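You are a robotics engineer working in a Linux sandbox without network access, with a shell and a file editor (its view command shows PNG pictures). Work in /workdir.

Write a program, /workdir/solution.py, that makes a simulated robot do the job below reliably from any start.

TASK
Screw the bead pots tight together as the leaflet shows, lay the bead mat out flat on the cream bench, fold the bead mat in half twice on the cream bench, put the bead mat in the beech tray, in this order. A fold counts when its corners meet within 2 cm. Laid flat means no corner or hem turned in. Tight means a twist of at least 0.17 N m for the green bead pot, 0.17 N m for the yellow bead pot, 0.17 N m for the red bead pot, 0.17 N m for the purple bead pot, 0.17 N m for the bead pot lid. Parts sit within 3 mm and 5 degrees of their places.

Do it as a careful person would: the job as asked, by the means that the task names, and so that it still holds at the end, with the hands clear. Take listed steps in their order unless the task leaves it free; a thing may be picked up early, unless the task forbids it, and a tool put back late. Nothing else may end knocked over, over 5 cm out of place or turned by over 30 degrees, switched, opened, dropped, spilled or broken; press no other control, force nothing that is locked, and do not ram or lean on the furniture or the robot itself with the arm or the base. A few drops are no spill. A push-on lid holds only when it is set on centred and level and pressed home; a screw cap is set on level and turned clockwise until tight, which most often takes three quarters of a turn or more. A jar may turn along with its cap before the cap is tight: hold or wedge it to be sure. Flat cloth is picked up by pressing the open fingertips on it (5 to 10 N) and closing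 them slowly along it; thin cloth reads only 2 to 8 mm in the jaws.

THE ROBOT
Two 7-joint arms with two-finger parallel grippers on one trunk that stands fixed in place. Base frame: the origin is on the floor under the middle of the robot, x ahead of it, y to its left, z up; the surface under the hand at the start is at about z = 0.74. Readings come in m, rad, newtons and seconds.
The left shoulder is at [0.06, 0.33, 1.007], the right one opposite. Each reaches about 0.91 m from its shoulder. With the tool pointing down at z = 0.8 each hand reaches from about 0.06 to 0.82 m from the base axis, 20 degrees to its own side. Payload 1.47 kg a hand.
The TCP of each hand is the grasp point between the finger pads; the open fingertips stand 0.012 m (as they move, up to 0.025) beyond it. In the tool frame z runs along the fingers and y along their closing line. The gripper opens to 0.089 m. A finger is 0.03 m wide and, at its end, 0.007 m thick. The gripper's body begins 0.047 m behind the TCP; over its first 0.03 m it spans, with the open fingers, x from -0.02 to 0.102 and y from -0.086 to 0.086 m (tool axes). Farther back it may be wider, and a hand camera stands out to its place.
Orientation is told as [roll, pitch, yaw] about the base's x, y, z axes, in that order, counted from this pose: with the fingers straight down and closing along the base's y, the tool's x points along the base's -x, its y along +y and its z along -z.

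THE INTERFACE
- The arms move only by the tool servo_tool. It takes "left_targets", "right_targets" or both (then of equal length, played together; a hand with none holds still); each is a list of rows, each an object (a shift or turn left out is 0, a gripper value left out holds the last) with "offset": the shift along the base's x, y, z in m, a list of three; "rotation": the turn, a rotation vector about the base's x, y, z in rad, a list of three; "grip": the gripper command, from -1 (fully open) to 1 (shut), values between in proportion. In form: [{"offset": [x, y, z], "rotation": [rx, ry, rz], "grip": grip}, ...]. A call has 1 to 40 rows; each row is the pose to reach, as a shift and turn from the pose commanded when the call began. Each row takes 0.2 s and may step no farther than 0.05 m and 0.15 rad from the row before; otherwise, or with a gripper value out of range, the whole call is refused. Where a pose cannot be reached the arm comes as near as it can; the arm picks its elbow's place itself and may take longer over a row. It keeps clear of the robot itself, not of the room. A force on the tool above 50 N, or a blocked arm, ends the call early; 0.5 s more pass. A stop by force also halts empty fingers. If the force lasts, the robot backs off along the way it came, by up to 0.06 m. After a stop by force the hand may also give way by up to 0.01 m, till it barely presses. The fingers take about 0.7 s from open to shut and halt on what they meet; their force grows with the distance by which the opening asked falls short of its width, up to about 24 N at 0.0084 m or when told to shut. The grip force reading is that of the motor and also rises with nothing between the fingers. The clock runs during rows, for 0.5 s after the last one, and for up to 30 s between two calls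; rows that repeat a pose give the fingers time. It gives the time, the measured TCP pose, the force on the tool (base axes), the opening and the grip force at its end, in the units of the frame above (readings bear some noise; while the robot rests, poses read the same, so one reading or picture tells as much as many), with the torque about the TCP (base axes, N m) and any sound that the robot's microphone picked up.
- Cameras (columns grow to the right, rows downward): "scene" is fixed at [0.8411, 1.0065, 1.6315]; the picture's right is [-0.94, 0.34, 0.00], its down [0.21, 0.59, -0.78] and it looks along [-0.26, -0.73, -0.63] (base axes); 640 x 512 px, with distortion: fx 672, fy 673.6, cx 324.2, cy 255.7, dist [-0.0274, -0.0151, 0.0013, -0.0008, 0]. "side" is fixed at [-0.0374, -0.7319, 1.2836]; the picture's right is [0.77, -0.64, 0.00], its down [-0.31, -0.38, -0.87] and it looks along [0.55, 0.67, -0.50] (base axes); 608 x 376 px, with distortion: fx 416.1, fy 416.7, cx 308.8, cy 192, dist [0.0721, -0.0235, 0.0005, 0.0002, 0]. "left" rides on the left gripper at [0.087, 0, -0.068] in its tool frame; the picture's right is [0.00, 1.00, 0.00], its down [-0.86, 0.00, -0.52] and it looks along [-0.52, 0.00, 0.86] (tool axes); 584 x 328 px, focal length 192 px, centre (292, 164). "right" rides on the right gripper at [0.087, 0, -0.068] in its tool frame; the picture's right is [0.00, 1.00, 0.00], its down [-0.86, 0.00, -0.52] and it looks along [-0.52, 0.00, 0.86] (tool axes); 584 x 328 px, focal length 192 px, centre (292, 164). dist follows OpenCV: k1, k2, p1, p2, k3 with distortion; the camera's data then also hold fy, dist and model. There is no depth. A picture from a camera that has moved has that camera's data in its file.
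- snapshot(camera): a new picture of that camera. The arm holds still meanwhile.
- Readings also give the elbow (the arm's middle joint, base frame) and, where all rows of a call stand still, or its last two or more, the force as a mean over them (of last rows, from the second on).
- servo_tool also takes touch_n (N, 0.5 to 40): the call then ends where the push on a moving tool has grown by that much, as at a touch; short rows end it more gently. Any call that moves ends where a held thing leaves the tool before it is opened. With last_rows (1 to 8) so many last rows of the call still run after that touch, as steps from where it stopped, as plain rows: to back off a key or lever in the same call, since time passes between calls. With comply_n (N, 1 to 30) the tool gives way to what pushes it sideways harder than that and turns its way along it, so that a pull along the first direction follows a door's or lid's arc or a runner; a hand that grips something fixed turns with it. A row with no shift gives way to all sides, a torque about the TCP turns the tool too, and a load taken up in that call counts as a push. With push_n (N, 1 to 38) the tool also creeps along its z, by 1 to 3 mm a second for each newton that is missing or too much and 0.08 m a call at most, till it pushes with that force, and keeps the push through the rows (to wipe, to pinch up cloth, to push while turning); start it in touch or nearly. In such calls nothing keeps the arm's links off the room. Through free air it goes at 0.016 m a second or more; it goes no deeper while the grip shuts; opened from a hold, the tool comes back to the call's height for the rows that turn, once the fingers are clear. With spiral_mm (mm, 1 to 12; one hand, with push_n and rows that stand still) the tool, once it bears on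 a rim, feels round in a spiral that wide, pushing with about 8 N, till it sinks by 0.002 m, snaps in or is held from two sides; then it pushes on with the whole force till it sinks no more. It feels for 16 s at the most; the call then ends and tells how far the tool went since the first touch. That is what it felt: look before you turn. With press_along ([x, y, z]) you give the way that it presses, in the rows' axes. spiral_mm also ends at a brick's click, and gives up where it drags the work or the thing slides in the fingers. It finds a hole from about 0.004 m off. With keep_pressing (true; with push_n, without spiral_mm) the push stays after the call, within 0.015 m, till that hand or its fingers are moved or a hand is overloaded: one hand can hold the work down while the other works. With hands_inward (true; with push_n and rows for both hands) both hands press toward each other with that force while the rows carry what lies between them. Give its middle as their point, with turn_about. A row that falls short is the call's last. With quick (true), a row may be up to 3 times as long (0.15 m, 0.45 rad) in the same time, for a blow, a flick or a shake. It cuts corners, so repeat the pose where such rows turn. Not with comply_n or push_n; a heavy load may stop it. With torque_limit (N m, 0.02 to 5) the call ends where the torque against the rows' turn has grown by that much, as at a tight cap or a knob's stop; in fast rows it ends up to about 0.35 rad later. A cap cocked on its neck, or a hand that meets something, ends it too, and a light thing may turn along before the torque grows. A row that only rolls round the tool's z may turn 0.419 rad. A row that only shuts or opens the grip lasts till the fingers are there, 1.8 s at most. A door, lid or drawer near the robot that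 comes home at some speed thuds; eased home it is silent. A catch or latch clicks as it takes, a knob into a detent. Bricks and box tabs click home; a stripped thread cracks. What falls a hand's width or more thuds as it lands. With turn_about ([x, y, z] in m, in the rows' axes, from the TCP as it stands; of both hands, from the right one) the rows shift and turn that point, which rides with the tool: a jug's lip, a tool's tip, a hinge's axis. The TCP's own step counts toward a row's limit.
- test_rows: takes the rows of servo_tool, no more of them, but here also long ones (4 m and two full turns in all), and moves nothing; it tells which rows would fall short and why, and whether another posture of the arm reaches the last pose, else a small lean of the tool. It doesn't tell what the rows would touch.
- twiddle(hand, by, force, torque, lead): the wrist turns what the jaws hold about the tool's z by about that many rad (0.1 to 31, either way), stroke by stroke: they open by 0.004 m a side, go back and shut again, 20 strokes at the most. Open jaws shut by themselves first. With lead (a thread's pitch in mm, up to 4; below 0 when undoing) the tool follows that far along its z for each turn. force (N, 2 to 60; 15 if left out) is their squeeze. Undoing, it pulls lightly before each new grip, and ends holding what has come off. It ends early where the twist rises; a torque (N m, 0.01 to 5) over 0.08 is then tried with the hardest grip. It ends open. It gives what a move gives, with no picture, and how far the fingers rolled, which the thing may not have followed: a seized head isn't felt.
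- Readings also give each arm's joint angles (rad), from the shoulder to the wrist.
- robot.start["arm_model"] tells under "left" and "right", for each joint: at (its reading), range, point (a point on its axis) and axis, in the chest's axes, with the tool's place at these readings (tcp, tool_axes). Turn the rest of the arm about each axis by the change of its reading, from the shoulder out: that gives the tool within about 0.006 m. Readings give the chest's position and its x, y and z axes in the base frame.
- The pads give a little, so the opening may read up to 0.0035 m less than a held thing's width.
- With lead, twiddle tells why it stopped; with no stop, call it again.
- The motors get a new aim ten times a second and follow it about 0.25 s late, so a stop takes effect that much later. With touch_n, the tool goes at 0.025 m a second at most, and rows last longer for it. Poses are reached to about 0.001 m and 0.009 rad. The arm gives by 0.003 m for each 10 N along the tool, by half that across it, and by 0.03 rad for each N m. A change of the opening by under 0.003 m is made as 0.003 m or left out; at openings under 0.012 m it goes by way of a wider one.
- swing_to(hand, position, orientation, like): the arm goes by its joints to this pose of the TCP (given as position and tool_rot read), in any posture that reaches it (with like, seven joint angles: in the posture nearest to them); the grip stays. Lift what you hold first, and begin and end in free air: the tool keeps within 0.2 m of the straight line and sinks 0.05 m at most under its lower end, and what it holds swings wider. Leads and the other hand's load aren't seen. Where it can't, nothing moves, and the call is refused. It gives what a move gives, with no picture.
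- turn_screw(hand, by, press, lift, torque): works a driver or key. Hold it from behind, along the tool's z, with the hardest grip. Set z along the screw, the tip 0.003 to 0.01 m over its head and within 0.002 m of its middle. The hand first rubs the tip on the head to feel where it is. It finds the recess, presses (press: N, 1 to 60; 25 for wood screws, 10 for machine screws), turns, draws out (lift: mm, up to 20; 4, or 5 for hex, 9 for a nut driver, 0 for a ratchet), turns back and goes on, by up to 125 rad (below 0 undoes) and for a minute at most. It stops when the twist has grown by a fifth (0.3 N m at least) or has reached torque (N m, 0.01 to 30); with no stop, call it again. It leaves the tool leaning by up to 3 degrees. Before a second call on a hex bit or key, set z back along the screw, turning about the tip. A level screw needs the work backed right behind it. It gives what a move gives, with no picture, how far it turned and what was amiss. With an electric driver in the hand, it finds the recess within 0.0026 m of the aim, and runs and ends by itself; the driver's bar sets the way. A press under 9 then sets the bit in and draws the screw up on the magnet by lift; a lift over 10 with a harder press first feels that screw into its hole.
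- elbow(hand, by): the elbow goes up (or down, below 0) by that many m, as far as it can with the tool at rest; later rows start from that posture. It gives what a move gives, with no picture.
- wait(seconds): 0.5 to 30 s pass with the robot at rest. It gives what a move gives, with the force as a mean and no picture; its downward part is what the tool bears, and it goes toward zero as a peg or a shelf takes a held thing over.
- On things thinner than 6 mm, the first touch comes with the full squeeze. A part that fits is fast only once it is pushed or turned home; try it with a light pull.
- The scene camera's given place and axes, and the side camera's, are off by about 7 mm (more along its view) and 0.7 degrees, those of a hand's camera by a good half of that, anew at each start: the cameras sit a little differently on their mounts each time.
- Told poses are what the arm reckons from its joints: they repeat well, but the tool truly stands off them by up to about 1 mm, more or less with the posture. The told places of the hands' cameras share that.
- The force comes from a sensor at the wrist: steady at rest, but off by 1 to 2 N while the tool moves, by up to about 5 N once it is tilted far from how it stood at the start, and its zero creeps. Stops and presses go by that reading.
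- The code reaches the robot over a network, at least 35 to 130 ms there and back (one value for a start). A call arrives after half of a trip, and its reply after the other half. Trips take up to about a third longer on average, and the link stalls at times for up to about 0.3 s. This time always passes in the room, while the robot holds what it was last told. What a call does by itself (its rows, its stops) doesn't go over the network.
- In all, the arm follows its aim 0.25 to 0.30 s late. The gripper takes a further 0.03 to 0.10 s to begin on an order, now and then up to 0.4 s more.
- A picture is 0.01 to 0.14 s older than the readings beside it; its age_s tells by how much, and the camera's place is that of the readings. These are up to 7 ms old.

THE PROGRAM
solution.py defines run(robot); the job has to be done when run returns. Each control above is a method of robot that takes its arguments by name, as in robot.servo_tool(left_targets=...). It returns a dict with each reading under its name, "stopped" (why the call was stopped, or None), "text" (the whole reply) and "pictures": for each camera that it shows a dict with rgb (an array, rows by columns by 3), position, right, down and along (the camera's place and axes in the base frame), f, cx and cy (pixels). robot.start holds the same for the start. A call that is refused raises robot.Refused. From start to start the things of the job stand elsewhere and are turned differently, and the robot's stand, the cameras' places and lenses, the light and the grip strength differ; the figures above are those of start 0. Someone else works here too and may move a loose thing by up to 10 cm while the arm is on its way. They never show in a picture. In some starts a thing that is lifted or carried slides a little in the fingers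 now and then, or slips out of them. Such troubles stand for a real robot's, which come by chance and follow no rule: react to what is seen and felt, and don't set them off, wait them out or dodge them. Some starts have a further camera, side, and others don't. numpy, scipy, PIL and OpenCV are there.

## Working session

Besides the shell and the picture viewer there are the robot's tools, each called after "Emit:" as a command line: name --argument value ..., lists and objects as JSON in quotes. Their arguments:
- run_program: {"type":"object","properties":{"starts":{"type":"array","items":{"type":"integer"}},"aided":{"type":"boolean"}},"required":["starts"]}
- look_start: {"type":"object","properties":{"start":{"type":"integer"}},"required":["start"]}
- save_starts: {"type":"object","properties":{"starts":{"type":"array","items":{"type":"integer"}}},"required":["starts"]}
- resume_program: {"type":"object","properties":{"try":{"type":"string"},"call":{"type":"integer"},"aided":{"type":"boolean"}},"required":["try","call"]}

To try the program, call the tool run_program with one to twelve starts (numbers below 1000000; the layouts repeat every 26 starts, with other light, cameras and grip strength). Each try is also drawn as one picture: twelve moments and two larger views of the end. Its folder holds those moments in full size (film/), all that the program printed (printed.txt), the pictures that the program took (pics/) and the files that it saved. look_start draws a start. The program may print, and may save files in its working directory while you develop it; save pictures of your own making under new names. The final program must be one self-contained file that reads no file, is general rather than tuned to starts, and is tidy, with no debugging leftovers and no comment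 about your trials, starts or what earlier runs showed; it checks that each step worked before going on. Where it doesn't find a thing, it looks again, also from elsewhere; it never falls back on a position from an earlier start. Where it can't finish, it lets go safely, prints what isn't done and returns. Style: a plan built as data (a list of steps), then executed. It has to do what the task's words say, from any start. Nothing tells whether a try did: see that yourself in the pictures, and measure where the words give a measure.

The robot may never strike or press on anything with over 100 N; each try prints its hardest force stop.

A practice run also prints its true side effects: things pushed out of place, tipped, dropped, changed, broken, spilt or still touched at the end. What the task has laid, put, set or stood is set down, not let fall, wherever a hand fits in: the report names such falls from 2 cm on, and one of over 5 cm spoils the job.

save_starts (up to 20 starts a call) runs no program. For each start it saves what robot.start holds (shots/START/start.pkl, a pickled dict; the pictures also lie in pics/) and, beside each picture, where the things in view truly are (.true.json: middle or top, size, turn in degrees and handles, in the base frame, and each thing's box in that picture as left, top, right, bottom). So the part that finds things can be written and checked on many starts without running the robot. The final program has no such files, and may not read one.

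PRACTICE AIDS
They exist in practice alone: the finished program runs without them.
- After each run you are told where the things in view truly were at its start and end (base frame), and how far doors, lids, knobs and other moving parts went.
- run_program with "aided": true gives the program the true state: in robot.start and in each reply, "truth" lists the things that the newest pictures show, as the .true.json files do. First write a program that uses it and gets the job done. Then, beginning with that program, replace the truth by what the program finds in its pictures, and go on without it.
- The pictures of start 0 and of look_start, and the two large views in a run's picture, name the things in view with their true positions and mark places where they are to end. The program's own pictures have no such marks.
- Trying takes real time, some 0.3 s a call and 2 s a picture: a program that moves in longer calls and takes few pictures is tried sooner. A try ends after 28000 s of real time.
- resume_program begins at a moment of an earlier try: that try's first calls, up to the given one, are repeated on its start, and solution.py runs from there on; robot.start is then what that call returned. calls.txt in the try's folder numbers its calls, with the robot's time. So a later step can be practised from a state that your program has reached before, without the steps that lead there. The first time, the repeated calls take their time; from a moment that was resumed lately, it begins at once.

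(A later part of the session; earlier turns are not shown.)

```bash
cd /workdir/dev; cat src/60_pots.py src/35_shape.py
```

```text
# ---------------------------------------------------------------- the bead pots

NECK, POT_WEIGHT = 0.003, 0.56
SEATING_TWIST, TIGHT_TWIST = 0.07, 0.33
HOLDER = Pose(above((0.0, 0.0), 0.056), math.radians(-100), math.radians(78), FULL_OPENING)


def hang_of(scene, part, pitch=0.0):
    """How far under the TCP the foot of a held part, or of the tower, is."""
    top, foot = scene.top_of(part)
    tips = tip_length(2 * POT_RADIUS) * math.cos(pitch) + 0.015 * abs(math.sin(pitch))
    return foot + tips + (0.003 if top is LID else 0.008)


def grasps(worker, part, sides, pitches=(0.0,), liked=None):
    """The grasps that have room around a part, as (cost, side, pose), the best first."""
    scene, found = worker.scene, []
    xy = scene.places[part]
    for side in sides:
        low, high = yaw_range(side, xy)
        poses = [Pose(above(xy, hang_of(scene, part, pitch)), yaw, pitch, width)
                 for pitch in pitches for width in (0.074, 0.062) for yaw in np.linspace(low, high, 23)]
        for pose in poses:
            if reaches(side, pose, pose.raised(0.06)):
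                balls = hand_balls([pose, pose.raised(0.03), pose.raised(0.06)], pose.width)
                gap, mat_gap = scene.gap(balls, part).min(), scene.mat_gap(balls).min()
                sight_line = np.array([*above(xy - 0.045 * toward(pose.yaw), 0.02), 0.015])
                hidden = min(scene.gap(sight_line, part), scene.mat_gap(sight_line[None])[0]) < 0
                turn = abs(pose.yaw - (liked(side) if liked else worker.arms.pose(side).yaw))
                cost = (200 * max(0.02 - gap, 0) + 120 * max(0.015 - mat_gap, 0) + 0.3 * turn + 2 * abs(pose.pitch)
                        + (pose.width < 0.07) + 2 * hidden + 2 * dist(SHOULDER[side][:2], xy))
                found += [(cost, side, pose)] * bool(gap > 0.005)
    return sorted(found, key=lambda grasp: grasp[0])


def pick(worker, part, choices):
    """Takes a part or the tower by the best of choices(); returns the hand, or None if there is no choice."""
    arms, scene = worker.arms, worker.scene
    for _ in range(8):
        if part not in scene.places:
            worker.search(part)
        if not (found := choices()):
            return None
        _, side, pose = found[0]
        worker.rest(other_side(side))
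        worker.travel(side, pose.raised(0.06))
        xy = worker.locate(side, part)
        note("hover", part.name, side, round(pose.yaw, 2), pose.pitch, pose.width, xy, off(part, xy))  # dev
        if xy is None:
            worker.search(part)
            continue
        pose = pose.over(xy)
        if dist(xy, arms.at(side)[:2]) > 0.015 or scene.gap(hand_balls([pose], pose.width), part).min() < 0.003:
            continue
        arms.go(side, pose.raised(scene.top_of(part)[0].height + 0.002), settle=1)
        xy = None if arms.go(side, pose, step=0.01, touch_n=8) else worker.locate(side, part, close=True)
        note("down", xy, off(part, xy), arms.now["stopped"])  # dev
        if xy is not None and dist(xy, pose.at[:2]) < 0.007:
            arms.go_exactly(side, pose.over(xy))
            if abs(arms.grip(side, 0.0) - 2 * POT_RADIUS) < 0.004:
                worker.hang[side] = arms.pose(side).height
                worker.moved(part)
                return side
            arms.grip(side, pose.width)
        arms.go(side, arms.pose(side).raised(0.06))
    raise Trouble(f"the {part.name} could not be taken")


def holds(worker, side):
    return worker.hang[side] > 0 and worker.arms.opening(side) > 2 * POT_RADIUS - 0.005


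def let_go(worker, side, width=0.07):
    arms = worker.arms
    arms.ease(side)
    arms.grip(side, width)
    worker.hang[side] = 0.0
    arms.go(side, arms.pose(side).raised(0.055))


def carry(worker, side, part, goal):
    """Carries what a hand holds to a pose; if it is lost on the way, its likely place is noted."""
    arms = worker.arms
    stopped = worker.travel(side, goal)
    if holds(worker, side):
        return not stopped
    note("lost", part.name, arms.at(side), stopped)  # dev
    worker.hang[side] = 0.0
    worker.moved(part, arms.at(side))
    arms.go(side, arms.pose(side).raised(0.05, width=FULL_OPENING))
    worker.search(part)
    return False


def put_down(worker, side, part, xy):
    """Sets what a hand holds on the bench; returns whether it got there."""
    arms = worker.arms
    pose, hang = arms.pose(side), worker.hang[side]
    low, high = yaw_range(side, xy)
    poses = [pose.over(xy, hang + 0.012, yaw=yaw) for yaw in np.linspace(low, high, 23)]
    gaps = worker.scene.gap(hand_balls([pose.raised(-0.012) for pose in poses], 0.07)).min(1)
    costs = [200 * max(0.025 - gap, 0) + 0.3 * abs(goal.yaw - pose.yaw) + 99 * (not reaches(side, goal))
             for goal, gap in zip(poses, gaps)]
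    if not carry(worker, side, part, poses[np.argmin(costs)]) and not holds(worker, side):
        return False
    arms.go(side, arms.pose(side).raised(-0.024), step=0.004, touch_n=3)
    worker.moved(part, arms.at(side))
    let_go(worker, side)
    return dist(worker.scene.places[part], xy) < 0.02


def upright_reach(side, xy, margin=0.025):
    """Whether a hand reaches a place (or places) with its fingers down, from the bench to over the tower."""
    return np.minimum(*(spare_reach(side, above(xy, height)) for height in (0.03, 0.22))) > margin


def hands_for(xy):
    return [side for side in SIDES if upright_reach(side, xy, REACH_MARGIN)]


def free_place(scene, part, side, site, near):
    """A place with room, in the reach of this hand and of one that reaches the tower's site."""
    points = scene.grid.points
    served = np.any([upright_reach(hand, points) for hand in hands_for(site)], axis=0)
    away = np.linalg.norm(points - site, axis=-1)
    score = (np.minimum(scene.room(points, part), 0.06) + np.minimum(away, 0.14)
             - 0.05 * np.linalg.norm(points - near, axis=-1) - ~(served & upright_reach(side, points)))
    return scene.grid.best(score)[0]


def shift(worker, part, site):
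    """Moves a part that is hard to get at, or in the way, to an open place."""
    side = pick(worker, part, lambda: grasps(worker, part, SIDES, (0.0, 0.35, -0.35, 0.6, 0.8, 1.0)))
    if side is None:
        raise Trouble(f"no hand can get at the {part.name}")
    put_down(worker, side, part, free_place(worker.scene, part, side, site, worker.arms.at(side)[:2]))


def choose_site(scene):
    """Where the tower is built: with room for the turning hand, and in reach along with the parts."""
    points, blue = scene.grid.points, scene.places[BLUE]
    reach = {side: upright_reach(side, points, 0.035) for side in SIDES}
    fixed = np.min([scene.leaflet.outside(points) - 0.10, scene.tray.outside(points) - 0.05, scene.from_mat - 0.06,
                    -scene.bench.outside(points) - 0.07, points[..., 0] - 0.32], axis=0)
    cost = 100 * np.maximum(-fixed, 0) + 50 * ~reach["left"] + 0.6 * (np.linalg.norm(points - blue, axis=-1) > 0.004)
    for part, xy in scene.places.items():
        away = np.linalg.norm(points - xy, axis=-1)
        served = np.any([reach[side] & (spare_reach(side, above(xy, 0.03)) > 0.02) for side in SIDES], axis=0)
        cost += 1.2 * ~served + 0.3 * away
        if part is not BLUE:
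            cost += 1.5 * (away < room_needed(part)) + 8 * np.maximum(0.14 - away, 0)
    return scene.grid.best(-cost)[0]


def room_needed(part):
    """How far from the tower a part must stand to be fetched when its turn comes."""
    return (0.0, 0.075, 0.085, 0.10, 0.105, 0.105)[TOWER.index(part)]


def stand_base(worker):
    """Clears a site for the tower and stands the lowest pot on it."""
    scene = worker.scene
    site = choose_site(scene)
    note("site", site, {p.name[:3]: round(dist(xy, site), 3) for p, xy in scene.places.items()})  # dev
    for _ in range(12):
        near = [part for part in TOWER[1:] if dist(scene.places[part], site) < room_needed(part) - 0.005]
        if near:
            shift(worker, near[0], site)
        elif dist(scene.places[BLUE], site) < 0.012:
            return
        elif side := pick(worker, BLUE, lambda: grasps(worker, BLUE, hands_for(site))):
            put_down(worker, side, BLUE, site)
        else:
            shift(worker, BLUE, site)
    raise Trouble("no site could be cleared for the tower")


def screwing_yaw(side, xy):
    """The yaw from which a hand can turn farthest clockwise."""
    return yaw_range(side, xy)[1] - 0.1


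def line_up(worker, side, part):
    """Brings the held part exactly over the tower; returns whether it did."""
    arms, scene = worker.arms, worker.scene
    hang = worker.hang[side]
    for _ in range(6):
        xy = scene.places[BLUE]
        if side not in hands_for(xy):
            return False
        over = Pose(above(xy, scene.height(BLUE) + hang + 0.016), screwing_yaw(side, xy))
        if dist(arms.at(side), over.at) > 0.012 and not carry(worker, side, part, over):
            return False
        xy = worker.locate(side, BLUE, close=True)
        held, contrast = Outline(worker.look(side), [part], arms.at(side)[:2], arms.pose(side).height - hang).fit(0.006)
        note("line up", xy, off(BLUE, xy), "held", (held - arms.at(side)[:2]) * 1000, off(part, held), contrast)  # dev
        slid = (held - arms.at(side)[:2]) @ toward(over.yaw)
        if xy is None or contrast < 0.12 or abs(slid) > 0.003 or not holds(worker, side):
            return False
        if dist(xy, held) < 0.012:
            arms.go_exactly(side, over.over(xy - slid * toward(over.yaw)).raised(-0.009))
            return True
    return False


def turn_on(worker, side):
    """Sets the held part on the tower's neck and turns it till it is seated; returns whether it went in."""
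    arms, scene = worker.arms, worker.scene
    foot = scene.top_of(BLUE)[1]
    hang, start, alone = worker.hang[side], arms.pose(side), arms.weigh(side)
    arms.go(side, start.raised(-0.018), step=0.003, touch_n=3)
    arms.rows(side, [{}] * 4, push_n=10)
    first = arms.pose(side).height
    note("set on", round(first - hang - foot, 4), arms.read(side, "ft_force"), state())  # dev
    if not holds(worker, side) or abs(first - hang - foot - POT_PITCH - NECK) > 0.005:
        return False
    arms.roll({side: -4.5}, push_n=10)
    note("turned", round(first - arms.pose(side).height, 4), arms.read(side, "ft_force"), arms.read(side, "ft_torque"), state())  # dev
    for _ in range(3):
        arms.ease(side)
        arms.grip(side, 0.062)
        arms.roll({side: 2.8})
        arms.go_exactly(side, arms.pose(side).over(start.at, first - 0.001, pitch=0.0, roll=0.0))
        arms.grip(side, 0.0)
        arms.rows(side, [{}] * 3, push_n=12)
        stopped = arms.roll({side: -2.8}, step=0.3, push_n=12, torque_limit=SEATING_TWIST)
        note("turned", round(first - arms.pose(side).height, 4), arms.read(side, "ft_force"), arms.read(side, "ft_torque"), round(arms.pose(side).yaw - start.yaw, 2), stopped, state())  # dev
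        if stopped:
            break
    seated = arms.pose(side).over(arms.at(side), first - NECK)
    arms.go(side, seated.raised(0.007), step=0.004)
    gain = arms.weigh(side) - alone
    note("weigh", gain, gain / len(scene.stack))  # dev
    if gain < 0.5 * POT_WEIGHT * len(scene.stack):
        return False
    arms.go(side, seated.raised(-0.004), step=0.003, touch_n=2)
    return True


def screw_on(worker, part):
    """Fetches a part and screws it on top of the tower."""
    arms, scene = worker.arms, worker.scene
    for _ in range(6):
        side = pick(worker, part, lambda: grasps(worker, part, hands_for(scene.places[BLUE]),
                                                 liked=lambda hand: screwing_yaw(hand, scene.places[BLUE])))
        if side is None:
            shift(worker, part, scene.places[BLUE])
        elif line_up(worker, side, part) and turn_on(worker, side):
            scene.stack.append(part)
            worker.moved(BLUE, arms.at(side))
            let_go(worker, side)
            return
        elif holds(worker, side):
            arms.go(side, arms.pose(side).raised(0.012))
            put_down(worker, side, part, free_place(scene, part, side, scene.places[BLUE], scene.places[BLUE]))
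            worker.search(BLUE)
    raise Trouble(f"the {part.name} would not go on")


def holder_poses(xy):
    """Where the right hand waits beside the tower, and where it holds the lowest pot."""
    back = toward(HOLDER.yaw)
    return [HOLDER.over(xy + back * distance) for distance in (0.085, 0.011)]


def tightening_place(scene, near):
    grid = Grid(scene.bench.low + 0.07, scene.bench.high - 0.07, 0.02)
    places = grid.points.reshape(-1, 2)
    places = places[(spare_reach("left", above(places, 0.22)) > 0.03) & (places[:, 0] > 0.34) & (places[:, 1] < 0.42)]

    def cost(xy):
        poses = holder_poses(xy)
        balls = np.concatenate([hand_balls(poses, FULL_OPENING).reshape(-1, 4), [(*above(xy, 0.02), 0.04)],
                                [(*above(xy, 0.2), 0.11)]])
        gap = min(scene.gap(balls, BLUE).min(), scene.mat_gap(balls).min())
        return (100 * max(0.02 - gap, 0) + 9 * (not reaches("right", *poses)) + dist(xy, near)
                + 2 * dist(xy, (0.47, 0.02)))

    return min(places, key=cost)


def tighten(worker):
    """One hand holds the lowest pot while the other twists the lid, which tightens every joint between them."""
    arms, scene = worker.arms, worker.scene
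    for _ in range(5):
        if "left" not in hands_for(scene.places[BLUE]):
            shift(worker, BLUE, np.array([0.45, 0.1]))
        place = tightening_place(scene, scene.places[BLUE])
        square = yaws_like("left", place, HOLDER.yaw)[-1]
        if not pick(worker, BLUE, lambda: grasps(worker, BLUE, ["left"], liked=lambda hand: square + 0.9)):
            continue
        hang = worker.hang["left"]
        waiting, holding = holder_poses(place)
        if carry(worker, "left", BLUE, Pose(above(place, hang + 0.008), square + 0.9)):
            worker.travel("right", waiting.raised(0.1))
            arms.go("right", waiting, step=0.025)
            arms.go("left", Pose(above(place, hang + HOLDER.height - 0.006), square + 0.9), step=0.012, settle=1)
            tight = holds(worker, "left") and twist_held(worker, holding, square)
            arms.go("right", waiting, step=0.02)
            if holds(worker, "left"):
                arms.go("left", arms.pose("left").over(place, hang + 0.012), step=0.012)
            worker.rest("right")
            if holds(worker, "left"):
                put_down(worker, "left", BLUE, parking_place(scene) if tight else place)
            else:
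                worker.hang["left"] = 0.0
                worker.search(BLUE)
            if tight:
                return
    raise Trouble("the tower could not be tightened")


def twist_held(worker, holding, square):
    """Closes the right hand on the lifted tower and twists with the left; returns whether the twist was reached."""
    arms = worker.arms
    top, twist = arms.pose("left"), 0.0
    if not arms.go("right", holding, step=0.015, settle=1, touch_n=10):
        slack = arms.read("left", "ft_torque")[2]
        arms.grip("right", 0.0)
        note("holding", arms.read("left", "ft_force"), arms.read("right", "ft_force"), slack, arms.read("right", "elbow"), state())  # dev
        for _ in range(30):
            if twist > TIGHT_TWIST or not holds(worker, "left") or abs(arms.opening("right") - 2 * POT_RADIUS) > 0.004:
                break
            if arms.pose("left").yaw < square - 0.8:
                arms.grip("left", 0.062)
                arms.roll({"left": top.yaw - arms.pose("left").yaw})
                arms.go_exactly("left", top)
                arms.grip("left", 0.0)
            arms.roll({"left": -0.3 if twist < 0.25 else -0.15}, step=0.075, settle=1)
            twist = arms.read("left", "ft_torque")[2] - slack
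            note("twist", round(twist, 3), round(arms.pose("left").yaw - square, 2), arms.read("right", "ft_torque"), state())  # dev
    arms.grip("right", FULL_OPENING)
    return twist > TIGHT_TWIST


def parking_place(scene):
    """Where the finished tower is farthest from the work on the mat."""
    points, near, line = scene.grid.points, scene.bench.low[0], mat_line(scene)
    work = [Box(np.array([near + 0.18, line - 0.2]), np.array([0.40, 0.84])),
            Box(np.array([near + 0.1, line + 0.2]), np.array([0.26, 0.44]))]
    score = (np.min([np.minimum(box.outside(points), 0.22) for box in work] + [scene.from_mat], axis=0)
             + 3 * np.minimum(scene.room(points, BLUE), 0.06) - ~upright_reach("left", points))
    return scene.grid.best(score)[0]


def mat_line(scene):
    """The y about which the mat is laid out: as near straight ahead as the tray allows."""
    return max(0.0, scene.tray.corners[:, 1].max() + 0.23)


# ---------------------------------------------------------------- the mat's outline

@dataclass(frozen=True)
class Tip:
    """A corner of the mat's outline, with the two ways in which the outline leaves it."""
    xy: np.ndarray
    arms: np.ndarray

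    @property
    def inward(self):
        return unit(self.arms.sum(0))

    @property
    def angle(self):
        return math.acos(np.clip(self.arms[0] @ self.arms[1], -1, 1))

    def arms_toward(self, xy):
        """The arms, that one first which points more nearly at a place."""
        return self.arms[np.argsort(-self.arms @ (xy - self.xy))]


class Shape:
    """The mat's outline on the bench, from the cells that it covers in every view."""

    def __init__(self, views, grid, height=0.002):
        points = above(grid.points, height)
        share = np.min([np.where(view.sample(view.clear, points) > 0.99, view.sample(mat_share(view), points), np.inf)
                        for view in views], axis=0)
        self.grid, self.unseen = grid, np.isinf(share)
        covered = cv2.GaussianBlur(np.where(self.unseen, 0, share).astype(np.float32), (0, 0), 0.7) > 0.5
        self.mask = ndimage.binary_fill_holes(largest_patch(covered))
        self.share = self.mask.sum() * grid.cell ** 2 / (MAT_LONG * MAT_SHORT)
        contours = cv2.findContours(self.mask.astype(np.uint8), cv2.RETR_EXTERNAL, cv2.CHAIN_APPROX_NONE)[0]
        self.rim = grid.place(contours[0][:, 0, ::-1]) if contours else np.zeros((1, 2))

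    @property
    def found(self):
        return self.share > 0.1

    @property
    def whole(self):
        """Whether the views show the mat and all of its rim."""
        return self.found and (ndimage.binary_dilation(self.mask, iterations=2) & self.unseen).sum() < 12

    @property
    def centre(self):
        return self.grid.points[self.mask].mean(0)

    @property
    def box(self):
        """The least rectangle about the outline; its longer side comes first and points to the left."""
        centre, size, degrees = cv2.minAreaRect(self.rim.astype(np.float32))
        return Box(np.array(centre), np.sort(size)[::-1], math.radians(degrees + 90 * (size[1] > size[0])) % math.pi)

    @property
    def corners(self):
        """The outermost points toward the box's corners: near left, near right, far right and far left."""
        local = self.box.local(self.rim)
        return self.rim[[np.argmax(local @ signs) for signs in ((1, 1), (-1, 1), (-1, -1), (1, -1))]]

    @property
    def lacks(self):
        """By how much the sides are shorter than the mat's: near, right, far and left."""
        return np.tile((MAT_LONG, MAT_SHORT), 2) - np.linalg.norm(self.corners - np.roll(self.corners, -1, 0), axis=1)

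    @property
    def dents(self):
        """How far the outline strays from the straight lines between its corners."""
        quad = self.corners.astype(np.float32)
        return max(abs(cv2.pointPolygonTest(quad, tuple(point), True)) for point in self.rim)

    @property
    def blunt(self):
        """Which of the corners are not sharp, as one is that is turned in."""
        sharp = self.tips(widest=1.95)
        return np.array([not any(dist(tip.xy, corner) < 0.01 for tip in sharp) for corner in self.corners])

    def tips(self, span=0.03, widest=2.3):
        """The outline's corners, the sharpest first."""
        count = round(span / self.grid.cell / 1.1)
        ahead, behind = (np.roll(self.rim, shift, 0) - self.rim for shift in (-count, count))
        angles = (np.arctan2(*behind.T[::-1]) - np.arctan2(*ahead.T[::-1])) % math.tau
        if cv2.contourArea(self.rim.astype(np.float32), oriented=True) < 0:
            angles = math.tau - angles
        angles = ndimage.gaussian_filter1d(angles, 1.0, mode="wrap")
        sharpest = (angles == ndimage.minimum_filter1d(angles, 2 * count - 1, mode="wrap")) & (angles < widest)
        return [Tip(self.rim[i], np.array([unit(ahead[i]), unit(behind[i])]))
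                for i in sorted(np.flatnonzero(sharpest), key=lambda i: angles[i])]


def largest_patch(mask):
    labels, count = ndimage.label(mask)
    return labels == 1 + np.argmax(np.bincount(labels.ravel(), minlength=2)[1:]) if count else mask
```

```bash
cd /workdir/dev; cat ex.sh last.sh sm.sh; cat devlog.py; cat x/full.py x/b3.py
```

```text
#!/bin/bash
# ex.sh 'python statement': a resumed experiment
cd /workdir/dev; printf 'def MAIN(robot):\n    w = resumed(robot)\n    %s\n' "$1" > x/e5.py; python3 build.py x/lib.py x/bed.py x/f.py x/e5.py
#!/bin/bash
cd /workdir/runs; d=$(ls -d [0-9]* | sort | tail -1); echo $d; grep -Ev "travel|${1:-elbow}" $d/log.txt | sed 's/d01,23,03,12,02,13//; s/, /,/g; s/np.float64//g; s/  */ /g' | cut -c1-${2:-160}
#!/bin/bash
# one line a run: the acts and how open the mat lay before each
for d in /workdir/runs/$1; do echo "$(basename $d | sed s/start//): $(sed -n '/STEP lay/,$p' $d/log.txt | awk '/mat area/{o=$8; n=substr($1,2)} /ACT/{printf "%s:%s %s, ", n, o, substr($4,1,4)} /shows/{printf "s%s ", $4} /\] span/{printf "[%.2f] ", $4} /STEP fold.*once/{printf "%s:%s FLAT ", n, o} /folded\?/{printf "%s:GAP%s ", n, $NF} /in tray/{printf "tray%.3f ", $5} /out of reach/{printf "r "; next} /left the tool/{printf "slip "; next} /setback|Trouble|Refused|Error|!/{s=$0; sub(/^\[[0-9]+ [0-9]+s\] */,"",s); printf "<%s> ", substr(s,1,40)} /END/{t=$2} END{printf "end %s %s", o, t}')"; done
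import time, traceback, pickle, sys
np.set_printoptions(precision=4, suppress=True, linewidth=200)
DEV = {"truth": {}, "t": 0.0, "n": 0, "robot": None, "f": None, "pic": 0}
def note(*a):
    if DEV["f"] is None: DEV["f"] = open("log.txt", "w")
    print(f"[{DEV['n']} {DEV['t']:.0f}s]", *[round(x, 4) if isinstance(x, float) else x for x in a], file=DEV["f"], flush=True)
def off(part, xy):
    t = DEV["truth"].get(part.name)
    return None if t is None or xy is None else ("err", ((np.array(xy) - t["centre"][:2]) * 1000).round(1).tolist())
def state():
    if "truth" not in DEV["robot"].start: return ""
    DEV["robot"].snapshot(camera="left"); DEV["robot"].snapshot(camera="right")
    T = [DEV["truth"].get(p.name) for p in TOWER]; b = T[0]
    on = [t for t in T if t and dist(t["centre"][:2], b["centre"][:2]) < .03]
    return (f"B{[round(v * 1000) for v in np.subtract(b['centre'], (0, 0, .74))]}/{b['tilt']:.0f} ".replace(", ", ",") +
            " ".join(f"{(u['centre'][2] - l['centre'][2]) * 1000:.0f}:{(l['yaw'] - u['yaw']) % 360:.0f}" for l, u in zip(on, on[1:])) +
            f" top{((np.array(on[-1]['centre']) - b['centre'])[:2] * 1000).round().astype(int).tolist()}/{on[-1]['tilt']:.0f}")
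class Proxy:
    def __init__(self, robot): self.r = robot; self.start = robot.start; self.Refused = robot.Refused; self.keep(robot.start)
    def keep(self, r):
        for t in r.get("truth", []):
            if "centre" in t: DEV["truth"][t["name"]] = t
        DEV["t"] = r.get("time_s", DEV["t"])
    def __getattr__(self, name):
        def f(**k):
            if DEV["t"] > DEV.get("cap", 1150): raise RuntimeError("dev time cap")
            r = getattr(self.r, name)(**k); DEV["n"] += 1; self.keep(r)
            if r.get("stopped") and "force on the tool changed" not in r["stopped"] and "torque" not in r["stopped"] or "out of reach" in r["text"]:
                note("  !", name, r.get("stopped"), [l for l in r["text"].splitlines() if "out of reach" in l])
            for l in r["text"].splitlines():
                if "sound" in l.lower() or "heard" in l.lower(): note("  ~", l)
            return r
        return f
_run = run
def run(robot):
    DEV["robot"] = Proxy(robot)
    try: MAIN(DEV["robot"])
    except Exception:
        note(traceback.format_exc()[-400:]); print(traceback.format_exc().splitlines()[-1])
    DEV["cap"] = 1e9
    note("END", state(), mat_state(), "GAP", gaps(), "cpu", time.process_time())
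MAIN = _run
def mat_truth():
    t = DEV["truth"].get("bead mat")
    return None if t is None else np.array(t["own_corners"]) - (0, 0, .74)
def mat_state(fresh=False):
    if "truth" not in DEV["robot"].start: return ""
    if fresh: DEV["robot"].snapshot(camera="scene")
    t = DEV["truth"].get("bead mat"); c = mat_truth()
    d = lambda i, j: round(dist(c[i], c[j]) * 1000)
    return f"open {t['lies_open']} top {round((t['top_z'] - .74) * 1000)} d01,23,03,12,02,13 {[d(0,1), d(2,3), d(0,3), d(1,2), d(0,2), d(1,3)]} " + str((c * 1000).round().astype(int).tolist()).replace(" ", "")
def show(worker, views, shape, tag=None):
    c = shape.centre if shape.found else np.array([.45, 0]); g = Grid.around(c, (.18, .24), .0012)
    im = np.dstack([fused(views[:1], g, lambda v: v.rgb[..., k])[0] for k in range(3)]); seen = views[0].sample(views[0].clear, above(g.points, 0.)) > .9
    im[~seen] = np.dstack([fused(views, g, lambda v: v.rgb[..., k])[0] for k in range(3)])[~seen]
    im = np.ascontiguousarray((255 * (im / 255).clip(0, 1) ** .75).astype(np.uint8)); px = lambda p: tuple(((np.array(p)[:2] - g.low) / g.cell)[::-1].round().astype(int).tolist())
    for p in shape.rim[::4]: cv2.circle(im, px(p), 0, (255, 255, 255), -1)
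    for t in shape.tips(): cv2.circle(im, px(t.xy), 5, (0, 0, 0), 1)
    if mat_truth() is not None:
        for q, col in zip(mat_truth(), [(255, 0, 0), (0, 255, 0), (255, 255, 0), (255, 0, 255)]): cv2.circle(im, px(q), 2, col, -1)
    cv2.imwrite(f"m{DEV['n']:03d}.png", im[::-1, ::-1, ::-1])
    g = Grid.around(c, (.2, .3), .002); P = above(g.points, .002)
    np.savez_compressed(f"o{DEV['n']:03d}.npz", low=g.low, truth=mat_truth() if mat_truth() is not None else np.zeros((4, 3)), origins=[v.origin for v in views],
        maps=[np.where(v.sample(v.clear, P) > .99, np.clip(v.sample(mat_share(v), P), 0, 2) * 100, 255).astype(np.uint8) for v in views])
    note("mat", "area", round(shape.share, 3), shape.whole, mat_state())
def bare_worker(robot):
    """a worker for resumed experiments: the scene from the truth"""
    class R: pass
    start = dict(robot.start); start["pictures"] = {s: robot.snapshot(camera=s)["pictures"][s] for s in SIDES}; robot.start = start
    w = Worker(robot); r = robot.snapshot(camera="scene"); T = {t["name"] + "/top" * ("top" in t): t for t in r["truth"]}
    T.update(DEV["truth"]); T.setdefault("beech tray", {"centre": [.418, -.386], "yaw": -90})
    b = Box(np.array(T["cream bench/top"]["top"][:2]), BENCH_SIZE); t = T["beech tray"]
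    w.scene = Scene(b, Box(np.array([b.low[0] + .388 + LEAFLET_DEPTH / 2, b.centre[1]]), np.array([LEAFLET_DEPTH, LEAFLET_WIDTH])),
                    Box(np.array(t["centre"][:2]), TRAY_SIZE, math.radians(t["yaw"] + 90)))
    if BLUE.name in T and LID.name in T and dist(T[BLUE.name]["centre"][:2], T[LID.name]["centre"][:2]) < .02:
        w.scene.stack = list(TOWER); w.scene.places[BLUE] = np.array(T[BLUE.name]["centre"][:2])
    w.scene.mat_at = np.array(T['bead mat']['centre'][:2])
    return w
def show_notch(view, notch):
    g2 = Grid.around(notch, (.09, .12), .0006); L = view.sample(view.light, above(g2.points, .003))
    im = np.clip(128 + (ndimage.gaussian_filter(L, 1) - ndimage.gaussian_filter(L, 8)) * 1200, 0, 255).astype(np.uint8)
    cv2.imwrite(f"m{DEV['n']:03d}.png", np.dstack([im] * 3)[::-1, ::-1])
def gaps():
    c = mat_truth()
    if c is None: return None
    D = [[dist(a, b) for b in c] for a in c]
    return round(1000 * (max(D[0][3], D[1][2]) if D[0][1] > .25 and D[2][3] > .25 else np.max(D)))
def closeup(w, side):
    v = w.arms.robot.snapshot(camera=side)["pictures"][side]["rgb"]
    cv2.imwrite(f"m{DEV['n']:03d}.png", cv2.resize(np.ascontiguousarray(v[60:300, 152:432]), None, fx=1.5, fy=1.5, interpolation=cv2.INTER_CUBIC)[..., ::-1]); note("closeup", mat_state())
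_carry_out = carry_out
def carry_out(worker, undone):
    try: _carry_out(worker, undone)
    except Trouble as e:
        if len(undone) <= 4 or worker.scene is None: raise
        note("POTS FAILED", e); print("POTS FAILED", e); stand_clear(worker); undone[:] = PLAN[-4:]; _carry_out(worker, undone)
def MAIN(robot):
    global LAYING_MOVES
    w = bed(robot); LAYING_MOVES = 9
    steps = PLAN[[s.action for s in PLAN].index(lay_flat):]
    for attempt in range(3):
        try:
            for step in steps:
                note("STEP", step.words); step.action(w, *step.arguments)
            return
        except Setback as e:
            note("setback", e); abandon_mat(w)
            if DEV["t"] > 560: return
```

```bash
cd /workdir/runs; ls -d 062*; grep -n "out of reach" 062_start27/log.txt | head -5 | cut -c1-220; echo; grep -n -B4 -A3 "thud\|left the tool" 062_start29/log.txt | cut -c1-230 | head -24; echo; cat /workdir/dev/src/40_scene.py
```

```text
062_start26
062_start27
062_start28
062_start29
062_start30
062_start31
062_start32
062_start33
062_start35
062_start36
062_start44
062_start47
2:[9 14s]   ! servo_tool None ['right hand out of reach, approached as far as the arm can: row 2 (row 2: joint 5, 7 at its end (1 is at the shoulder); short by 0.002 m and 0.279 rad)']
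12:[14 26s]   ! servo_tool None ['right hand out of reach, approached as far as the arm can: row 8 (row 8: joint 6, 7 at its end (1 is at the shoulder); short by 0.003 m and 0.087 rad)']
15:[16 33s]   ! elbow None ['right hand out of reach, approached as far as the arm can: row 1']
29:[29 56s]   ! elbow None ['left hand out of reach, approached as far as the arm can: row 1']
34:[31 62s]   ! elbow None ['right hand out of reach, approached as far as the arm can: row 1']

125-[236 324s] down [ 0.5465 -0.121 ] ('err', [-0.5, -0.0]) None
126-[238 327s] travel left [([0.495, -0.145, 0.904], 5.4)]
127-[239 329s]    travel end [0.192 0.152 1.206] [ 0.984  0.667 -0.23   1.278  0.161  1.208  3.047]
128-[239 329s] lost blue bead pot [ 0.4944 -0.148   0.9122] None
129:[240 331s]   ~ heard: thud
130-[240 331s] travel left [([0.585, 0.115, 0.96], -0.3)]
131-[242 341s]    travel end [0.245  0.3031 1.2387] [ 0.007  0.52   0.51   1.4   -0.216  1.435 -2.908]
132-[243 341s] search blue bead pot [0.529 0.279] 0.4182
--
414-[441 774s]    travel end [ 0.2502 -0.233   1.215 ] [ 0.543  0.627 -0.276  1.571  0.195  0.967 -2.864]
415-[441 774s] travel left [([0.613, 0.115, 0.838], 0.1)]
416-[442 776s]    travel end [0.256 0.29  1.227] [ 0.126  0.567  0.293  1.663 -0.185  0.942 -2.581]
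417-[446 783s] pinched {'left': (0.002, 0.032), 'right': (0.0304, 0.0377)}
418:[447 785s]   ! servo_tool stopped in row 3 (right hand): the held thing left the tool; the commanded pose is now the measured one []
419-[447 785s] setback the bead mat slipped from the fingers
420-[449 787s] travel right [([0.3, -0.6, 0.97], -0.9)]
421-[450 791s]    travel end [-0.0552 -0.3722  1.279 ] [ 0.042 -0.531 -0.775  2.379 -0.386  1.185 -2.751]
--
478-[533 966s]    elbow right [ 0.1951 -0.4241  1.255 ] [ 2.208 -0.548 -1.651  2.351 -0.731  0.888 -1.44 ]
479-[534 968s]    elbow right [ 0.1631 -0.372   1.2831] [ 2.265 -0.312 -1.738  2.377 -0.45   0.763 -1.646]
480-[534 968s] travel left [([0.65, 0.125, 0.838], 2.5)]
481-[535 972s]    travel end [0.2789 0.286  1.204 ] [ 0.136  0.674  0.258  1.487 -0.187  1.011 -0.194]
482:[539 980s]   ! servo_tool stopped in row 2 (left hand): the held thing left the tool; the commanded pose is now the measured one []
483-[539 980s] pinched {'left': (0.03, 0.0382), 'right': (0.0032, 0.0349)}

# ---------------------------------------------------------------- room to move

# Balls that cover a hand, in tool axes: x, y, z, radius, and the share of the opening that adds to y.
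HAND_BALLS = np.array(
    [(x, sign * y, z, radius, sign * 0.5) for sign in (1, -1) for x, y, z, radius in (
        (0.009, 0.005, 0.016, 0.006), (-0.009, 0.005, 0.016, 0.006), (0.008, 0.007, 0.002, 0.009),
        (-0.008, 0.007, 0.002, 0.009), (0.0, 0.014, -0.022, 0.018), (0.0, 0.026, -0.048, 0.020))]
    + [(x, y, -0.072, 0.026, 0.0) for x in (0.04, 0.078) for y in (-0.02, 0.02)]
    + [(0.0, y, -0.075, 0.028, 0.0) for y in (-0.04, 0.0, 0.04)]
    + [(-0.032, y, -0.098, 0.024, 0.0) for y in (-0.015, 0.015)]
    + [(0.0, 0.0, z, 0.047, 0.0) for z in (-0.135, -0.17, -0.21, -0.25)])
MARGIN = 0.014
MAT_HEIGHT = 0.065


def hand_balls(poses, width, hang=0.0):
    """Balls (x, y, z, radius) that cover a hand at each pose, with a round load that hangs so far under it."""
    at = np.array([pose.at for pose in poses])[:, None]
    axes = Rotation.from_euler("xyz", [pose.angles for pose in poses]).as_matrix() @ TOOL_DOWN
    centres = at + (HAND_BALLS[:, :3] + np.outer(HAND_BALLS[:, 4], (0, width, 0))) @ axes.transpose(0, 2, 1)
    radii = HAND_BALLS[:, 3]
    if hang:
        rims = np.array([(*(POT_RADIUS * toward(angle)), -depth) for angle in np.arange(10) * math.tau / 10
                         for depth in np.arange(hang, 0.0, -0.03)])
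        centres, radii = np.concatenate([centres, at + rims], 1), np.concatenate([radii, np.full(len(rims), 0.001)])
    return np.concatenate([centres, np.broadcast_to(radii[:, None], (*centres.shape[:2], 1))], -1)


def apart(balls, others):
    """The gap between each ball of one set and each of another."""
    return np.linalg.norm(balls[..., None, :3] - others[:, :3], axis=-1) - balls[..., 3:] - others[:, 3]


def prism_gap(aside, over):
    """The distance from an upright solid, given that from its side and that from its top."""
    return np.hypot(np.maximum(aside, 0), np.maximum(over, 0)) + np.minimum(np.maximum(aside, over), 0)


class Scene:
    """What is known of the things on the bench. The tower is listed under its lowest part."""

    def __init__(self, bench, leaflet, tray):
        self.bench, self.leaflet, self.tray = bench, leaflet, tray
        self.grid = Grid(bench.low, bench.high, 0.005)
        self.from_mat = np.ones(self.grid.points.shape[:2])
        self.mat_at = bench.centre - (0.1, 0.0)
        self.places = {}
        self.stack = [BLUE]

    def note_mat(self, covered):
        if covered.any():
            self.from_mat = ndimage.distance_transform_edt(~covered) * self.grid.cell
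            self.mat_at = self.grid.points[covered].mean(0)

    def stack_of(self, part):
        return self.stack if part is BLUE else [part]

    def top_of(self, part):
        """The topmost part of what stands in this part's place, and the height of its foot."""
        return levels(self.stack_of(part))[0]

    def height(self, part):
        top, foot = self.top_of(part)
        return foot + top.height

    def gap(self, balls, ignore=None):
        """Each ball's distance from the nearest hard thing."""
        xy, height = balls[..., :2], balls[..., 2] - BENCH_Z
        depth, across = np.moveaxis(self.leaflet.local(xy), -1, 0)
        face = 0.86 * (0.6 * height - depth - LEAFLET_DEPTH / 2)
        gaps = [prism_gap(prism_gap(np.abs(across) - LEAFLET_WIDTH / 2, face), height - LEAFLET_HEIGHT),
                prism_gap(self.tray.outside(xy), height - TRAY_HEIGHT)]
        gaps += [prism_gap(np.linalg.norm(xy - place, axis=-1) - POT_RADIUS, height - self.height(part))
                 for part, place in self.places.items() if part is not ignore]
        return np.min(gaps, axis=0) - balls[..., 3]

    def mat_gap(self, balls):
        aside = self.grid.value(self.from_mat, np.clip(balls[..., :2], self.grid.low, self.grid.points[-1, -1]))
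        return prism_gap(aside, balls[..., 2] - BENCH_Z - MAT_HEIGHT) - balls[..., 3]

    def room(self, xy, ignore=None):
        """How far a place is from other things and from the bench's edge."""
        low = np.concatenate([above(xy, 0.0), np.zeros((*xy.shape[:-1], 1))], -1)
        return np.min([self.gap(low, ignore), self.mat_gap(low), -self.bench.outside(xy)], axis=0)


def ways(start, goal):
    """Lists of poses that lead from one pose to another: straight, or level by way of one point."""
    yield [goal]
    rings = [end.at[:2] + radius * toward(angle) for end, radius in ((goal, 0.11), (goal, 0.17), (start, 0.13))
             for angle in np.arange(10) * math.tau / 10]
    for level in (0.0, 0.035, 0.065, 0.11, 0.17, 0.23):
        level += min(start.height, goal.height)
        first, second = max(level, start.height), max(level, goal.height)
        for via in (start.at[:2], goal.at[:2], *rings):
            for turned in (goal, start):
                yield [start.over(start.at, first), turned.over(via, first), turned.over(via, second),
                       goal.over(goal.at, second), goal]


def way_cost(start, way, loaded):
    """Its length; with a load, the stretches count more the higher they run."""
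    return sum((dist(a.at, b.at) + 0.03 * dist(a.angles, b.angles)) * (1 + loaded * 12 * (a.height + b.height))
               for a, b in zip([start, *way], way))


def route(scene, side, start, goal, width, hang, other):
    """The cheapest way that keeps clear of the things and of the balls of the other hand, or None."""
    def gaps(poses):
        balls = hand_balls(poses, width, hang)
        return np.stack([scene.gap(balls).min(1), scene.mat_gap(balls).min(1), apart(balls, other).min((1, 2)) - 0.02])

    ends = gaps([start, goal])
    for way in sorted(ways(start, goal), key=lambda way: way_cost(start, way, bool(hang))):
        if not all(pose.at[0] > 0.2 and reaches(side, pose) for pose in way[1:-1]):
            continue
        poses = [pose for a, b in zip([start, *way], way) for pose in a.blend(b, a.steps_to(b, 0.015, 0.2))]
        away = np.array([[dist(pose.at, end.at) for pose in poses] for end in (start, goal)])
        needed = np.minimum(MARGIN, (ends[:, :, None] + 0.15 * np.maximum(away - 0.04, 0)).min(1) - 0.002)
        if (gaps(poses) >= needed).all():
            return way
    return None
```

```bash
cd /workdir/runs; sed -n '/STEP lay/,$p' 062_start44/log.txt | grep -v "travel" | cut -c1-200 | sed 's/d01,23,03,12,02,13//; s/, /,/g' | tail -32; cat /workdir/dev/t14.py | head -30
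```

```text
[455 796s] pinched {'right': (0.0094,0.0322)}
[456 797s]   ! servo_tool stopped in row 3 (right hand): the held thing left the tool; the commanded pose is now the measured one []
[456 797s] setback the bead mat slipped from the fingers
[466 823s] mat area 0.357 True open 0.35 top 52  [177,235,133,194,368,52] [[386,283,13],[434,453,2],[436,647,1],[398,415,1]]
[466 823s] flat? 0.357 [ -5. 200.  24. 220.] 55 [1 0 1 1]
[466 823s] hems [(1.91,[42.0,64.0],[38.0,29.0]),(2.74,[42.0,64.0],[43.0,32.0])]
[466 823s] ACT hem
[472 839s] pinched {'left': (0.0027,0.033),'right': (0.002,0.0309)}
[481 852s] span 0.2942 [0.0,0.1,0.1,0.2] 6 open 0.26 top 273  [275,284,204,195,296,131] [[592,259,255],[586,470,79],[551,552,252],[615,343,70]]
[483 857s] laid open 0.52 top 25  [274,279,209,190,309,120] [[309,246,5],[451,480,1],[276,553,3],[481,364,9]]
[488 870s]    elbow left [0.1318 0.507  1.2352] [-1.463  0.691  1.639  1.819 -0.508  1.775 -2.632]
[489 871s]    elbow left [0.125  0.4202 1.283 ] [-1.428  0.311  1.389  1.847 -0.23   1.642 -2.909]
[491 872s] mat area 0.58 True open 0.58 top 20  [281,317,209,229,387,108] [[328,211,1],[452,463,1],[264,593,6],[476,358,9]]
[491 872s] flat? 0.58 [-22.  24. 198.  63.] 25 [1 1 0 1]
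[491 872s] hems [(0.93,[26.0,59.0],[47.0,36.0]),(1.2,[45.0,46.0],[29.0,22.0])]
[494 875s] shows 0.19 [0.26 0.59] [0.47 0.36]
[494 875s] shows 0.749 [0.45 0.46] [0.29 0.22]
[494 875s] ACT hem
[500 891s] pinched {'left': (0.0023,0.0349),'right': (0.0031,0.0339)}
[514 909s] span 0.2556 [0.2,0.8,0.4,3.9] 11 open 0.18 top 280  [273,325,198,164,369,317] [[356,265,244],[350,538,238],[277,597,103],[347,285,47]]
[515 913s]   ! servo_tool None ['right hand out of reach,approached as far as the arm can: row 9 (row 9: the arm would meet the other arm; short by 0.02 m and 0.0 rad)']
[516 913s] laid open 0.19 top 219  [275,318,199,168,374,309] [[225,263,196],[220,536,166],[141,586,27],[211,277,-2]]
[517 914s]   ! servo_tool stopped in row 2 (left hand): the arm was blocked (arm near the other arm); the commanded pose is now the measured one []
[521 924s]    elbow left [0.1918 0.56   1.142 ] [ 1.899 -1.134 -1.332  1.646 -0.831  2.053 -2.381]
[522 926s]    elbow left [0.154 0.402 1.28 ] [ 2.117 -0.283 -2.176  1.728 -0.175  1.651 -2.979]
[524 927s] mat area 0.0 False open 0.57 top -700  [279,175,179,227,339,238] [[231,268,-724],[470,412,-739],[331,592,-739],[234,446,-739]]
[527 931s] mat area 0.004 False open 0.57 top -700  [279,175,179,227,339,238] [[231,268,-724],[470,412,-739],[331,592,-739],[234,446,-739]]
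[530 934s] mat area 0.004 False open 0.57 top -700  [279,175,179,227,339,238] [[231,268,-724],[470,412,-739],[331,592,-739],[234,446,-739]]
[533 939s] mat area 0.0 False open 0.57 top -700  [279,175,179,227,339,238] [[231,268,-724],[470,412,-739],[331,592,-739],[234,446,-739]]
[538 947s] mat area 0.0 False open 0.57 top -700  [279,175,179,227,339,238] [[231,268,-724],[470,412,-739],[331,592,-739],[234,446,-739]]
[538 947s] TROUBLE the bead mat is nowhere to be seen
[540 947s] END B[295,943,16]/0 26:111 26:103 26:28 26:31 17:313 top[0,0]/0 open 0.57 top -700  [279,175,179,227,339,238] [[231,268,-724],[470,412,-739],[331,592,-739],[234,446,
import json, glob, sys, math, numpy as np
sys.path.insert(0, '/workdir'); import solution as S
from types import SimpleNamespace as NS
for n in range(26):
    T = {}
    for f in glob.glob(f'/workdir/shots/{n}/pics/*.true.json'):
        j = json.load(open(f)); j = j if isinstance(j, list) else j.get('things', j)
        for t in j: T[t['name'] + '/top' * ('top' in t)] = t
    if 'beech tray' not in T: print(n, 'no tray'); continue
    b = S.Box(np.array(T['cream bench/top']['top'][:2]), S.BENCH_SIZE); t = T['beech tray']
    tray = S.Box(np.array(t['centre'][:2]), S.TRAY_SIZE, math.radians(t['yaw'] + 90)); sc = NS(bench=b, tray=tray)
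    end, along = S.strip_place(sc); rim, out = S.left_rim(tray); way = -S.square_to(along)
    L, R = end + .155 * along + .035 * way, end - .155 * along + .035 * way
    tip = end - .065 * way - .15 * along; goal = tip + .29 * along; fin = tray.centre - .075 * out
    sp = lambda side, p: round(1000 * S.spare_reach(side, p.at, p.axes[:, 2]))
    print(n, 'x0', round(b.low[0], 2), 'end', end.round(2), 'ang', round(math.degrees(S.heading(along)) - 90), 'L', sp('left', S.Pose(S.above(L, .03), 0)), 'R', sp('right', S.Pose(S.above(R, .06), 0)),
          'scoop', sp('right', S.scoop_pose(tip, .013, along, .05)), 'goal', [sp('right', S.scoop_pose(goal, .02, along, 0., -k)) for k in (.8, .5, .2)], 'fin', sp('right', S.scoop_pose(fin, .02, out, 0., .8)), 'hem', (end - .115 * way - .175 * along - b.low)[0].round(2), (end - .115 * way + .175 * along - b.low)[0].round(2))
```

```bash
cd /workdir/runs; sed -n '/STEP lay/,$p' 062_start27/log.txt | grep -n "out of reach" | cut -c1-200 | awk 'NR<4 || NR%25==0'; echo; sed -n '/STEP lay/,$p' 062_start44/log.txt | grep "out of reach\|blocked" | cut -c1-190 | awk 'NR<9'; echo; grep "!" 062_start*/log.txt | grep -v "elbow None" | sed 's/.*row [0-9]* (//; s/.*servo_tool//; s/row [0-9]*//g; s/short by.*//; s/[0-9]\.[0-9]*//g' | sort | uniq -c | sort -rn | head -14 | cut -c1-150; sed -n 118,126p 062_start29/log.txt | cut -c1-200; grep -n "" 062_start29/calls.txt | sed -n 236,242p | cut -c1-200
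```

```text
56:[349 528s]   ! servo_tool None ['right hand out of reach, approached as far as the arm can: row 12 (row 12: the arm is stretched; short by 0.004 m and 0.0 rad)']
57:[350 529s]   ! servo_tool None ['right hand out of reach, approached as far as the arm can: row 2 (row 2: the arm is stretched; short by 0.012 m and 0.0 rad)']
178:[495 816s]   ! servo_tool None ['left hand out of reach, approached as far as the arm can: row 19 (row 19: the arm is stretched; short by 0.004 m and 0.105 rad)']
200:[517 835s]   ! servo_tool None ['left hand out of reach, approached as far as the arm can: row 1 (row 1: the arm is stretched; short by 0.004 m and 0.122 rad)']
225:[542 857s]   ! servo_tool None ['left hand out of reach, approached as far as the arm can: row 1 (row 1: the arm is stretched; short by 0.005 m and 0.122 rad)']
290:[623 1017s]   ! servo_tool None ['left hand out of reach, approached as far as the arm can: row 1 (row 1: the arm is stretched; short by 0.005 m and 0.105 rad)']
315:[648 1039s]   ! servo_tool None ['left hand out of reach, approached as far as the arm can: row 1 (row 1: the arm is stretched; short by 0.004 m and 0.07 rad)']

[262 348s]   ! elbow None ['left hand out of reach, approached as far as the arm can: row 1']
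[311 462s]   ! servo_tool None ['right hand out of reach, approached as far as the arm can: row 10 (row 10: the arm is stretched; short by 0.001 m and 0.0 rad)']
[386 634s]   ! servo_tool None ['right hand out of reach, approached as far as the arm can: row 16 (row 16: the arm is stretched; short by 0.008 m and 0.052 rad)']
[387 635s]   ! servo_tool None ['right hand out of reach, approached as far as the arm can: row 1 (row 1: the arm is stretched; short by 0.02 m and 0.017 rad)']
[411 692s]   ! servo_tool None ['right hand out of reach, approached as far as the arm can: row 5 (row 5: the arm is stretched; short by 0.0 m and 0.0 rad)']
[454 795s]   ! servo_tool None ['right hand out of reach, approached as far as the arm can: row 9 (row 9: the arm is stretched; short by 0.0 m and 0.0 rad)']
[515 913s]   ! servo_tool None ['right hand out of reach, approached as far as the arm can: row 9 (row 9: the arm would meet the other arm; short by 0.02 m and 0.0 rad)']
[517 914s]   ! servo_tool stopped in row 2 (left hand): the arm was blocked (arm near the other arm); the commanded pose is now the measured one []

    121 : the arm is stretched; 
     15 : joint 3, 7 at its end (1 is at the shoulder); 
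      7 : joint 7 at its end (1 is at the shoulder); 
      5 right hand): the held thing left the tool; the commanded pose is now the measured one []
      5 : joint 1 at its end (1 is at the shoulder); 
      2 left hand): the held thing left the tool; the commanded pose is now the measured one []
      1 left hand): the arm was blocked (arm near the other arm); the commanded pose is now the measured one []
      1 : the arm would meet the other arm; 
      1 : joint 6, 7 at its end (1 is at the shoulder); 
      1 : joint 5, 7 at its end (1 is at the shoulder); 
      1 : joint 4 at its end (1 is at the shoulder); 
      1 : joint 1, 3, 7 at its end (1 is at the shoulder); 
[227 310s] weigh 2.8 0.56
[230 314s] STEP tighten the tower and stand it aside
[230 314s] travel left [([0.546, -0.119, 0.956], np.float64(4.8))]
[232 321s]    travel end [0.225  0.1649 1.1907] [ 0.812  0.728 -0.119  1.038  0.082  1.377  2.318]
[233 321s]    fit blue bead pot 0.4704
[233 321s] hover blue bead pot left 4.75 0.0 0.074 [ 0.5461 -0.1207] ('err', [-0.9, 0.3])
[236 324s]    fit blue bead pot 0.3751
[236 324s] down [ 0.5465 -0.121 ] ('err', [-0.5, -0.0]) None
[238 327s] travel left [([0.495, -0.145, 0.904], 5.4)]
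236:236 323.7 s snapshot
237:237 324.8 s servo_tool
238:238 326.6 s servo_tool
239:239 329.2 s servo_tool
240:240 330.8 s servo_tool
241:241 335.9 s servo_tool
242:242 340.9 s servo_tool
```

```bash
cd /workdir/runs; for d in 062_start* 061*; do grep -h "\] end \|scooped\|turned 0\|turned last" $d/log.txt | grep -v "turned 0.00\|turned -0.00" | sed 's/d01,23,03,12,02,13//; s/, /,/g; s/np.float64//g; s/  */ /g' | awk -v d=${d#062_start} '/\] end /{printf "\n%s dep %s held %s %s", d, $(NF-8), $(NF-6), $NF} /scooped/{printf " jaw %s", $5} /turned/{printf " -> %s", $NF}'; done | cut -c1-230
```

```text
26 dep 0.0165 held 0.0331 [[441,86,8],[451,-251,6],[458,-254,9],[435,81,5]] jaw 0.0
27 dep 0.0136 held 0.0314 [[485,35,5],[502,-300,10],[509,-305,7],[490,34,1]] jaw 0.0023 -> [[485,33,6],[493,-29,24],[480,-131,10],[490,33,1]]
28 dep 0.0163 held 0.0281 [[522,-271,14],[490,72,1],[485,74,6],[514,-269,18]] jaw 0.0032 -> [[506,-70,7],[490,72,1],[485,74,7],[507,65,33]]
28 dep 0.0162 held 0.0299 [[507,79,2],[520,-268,19],[510,-265,30],[491,74,12]] jaw 0.0019 -> [[507,79,3],[475,-77,1],[490,8,87],[492,74,12]]
30 dep 0.022 held 0.0309 [[476,20,2],[526,-325,19],[539,-318,6],[477,19,1]] jaw 0.0023 -> [[476,17,3],[484,-19,31],[470,-108,6],[476,15,1]]
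31 dep 0.0117 held 0.0275 [[513,-315,11],[486,21,1],[502,32,1],[505,-316,28]] jaw 0.0025 -> [[504,-13,30],[486,18,1],[502,29,4],[497,3,7]] jaw 0.0036
32 dep 0.0162 held 0.0253 [[469,67,2],[437,-269,6],[429,-270,7],[460,66,2]] jaw 0.0023 -> [[468,60,2],[417,-39,1],[460,47,16],[460,59,3]]
33 dep 0.0183 held 0.0259 [[354,-99,9],[342,-439,15],[350,-441,6],[360,-103,6]] jaw 0.0024 -> [[356,-102,10],[357,-127,27],[311,-200,9],[360,-105,4]]
33 dep 0.0172 held 0.027 [[361,-99,8],[353,-439,7],[346,-439,30],[374,-112,14]] jaw 0.002 -> [[362,-98,7],[343,-256,1],[365,-113,33],[374,-110,13]]
36 dep 0.019 held 0.0327 [[480,-26,1],[496,-363,17],[506,-366,9],[484,-29,1]] jaw 0.0024 -> [[480,-27,1],[483,-67,28],[465,-177,1],[483,-30,1]]
47 dep 0.0182 held 0.0293 [[397,-162,1],[416,-500,6],[410,-498,16],[396,-162,11]] jaw 0.0023 -> [[397,-162,1],[419,-234,12],[406,-215,28],[396,-163,11]] jaw 0.0021
061_start8 dep 0.0169 held 0.0291 [[393,17,3],[421,-327,8],[418,-326,11],[388,11,3]] jaw [ -> [[394,11,4],[399,-29,30],[390,-23,29],[391,6,4]] jaw [2.3
```

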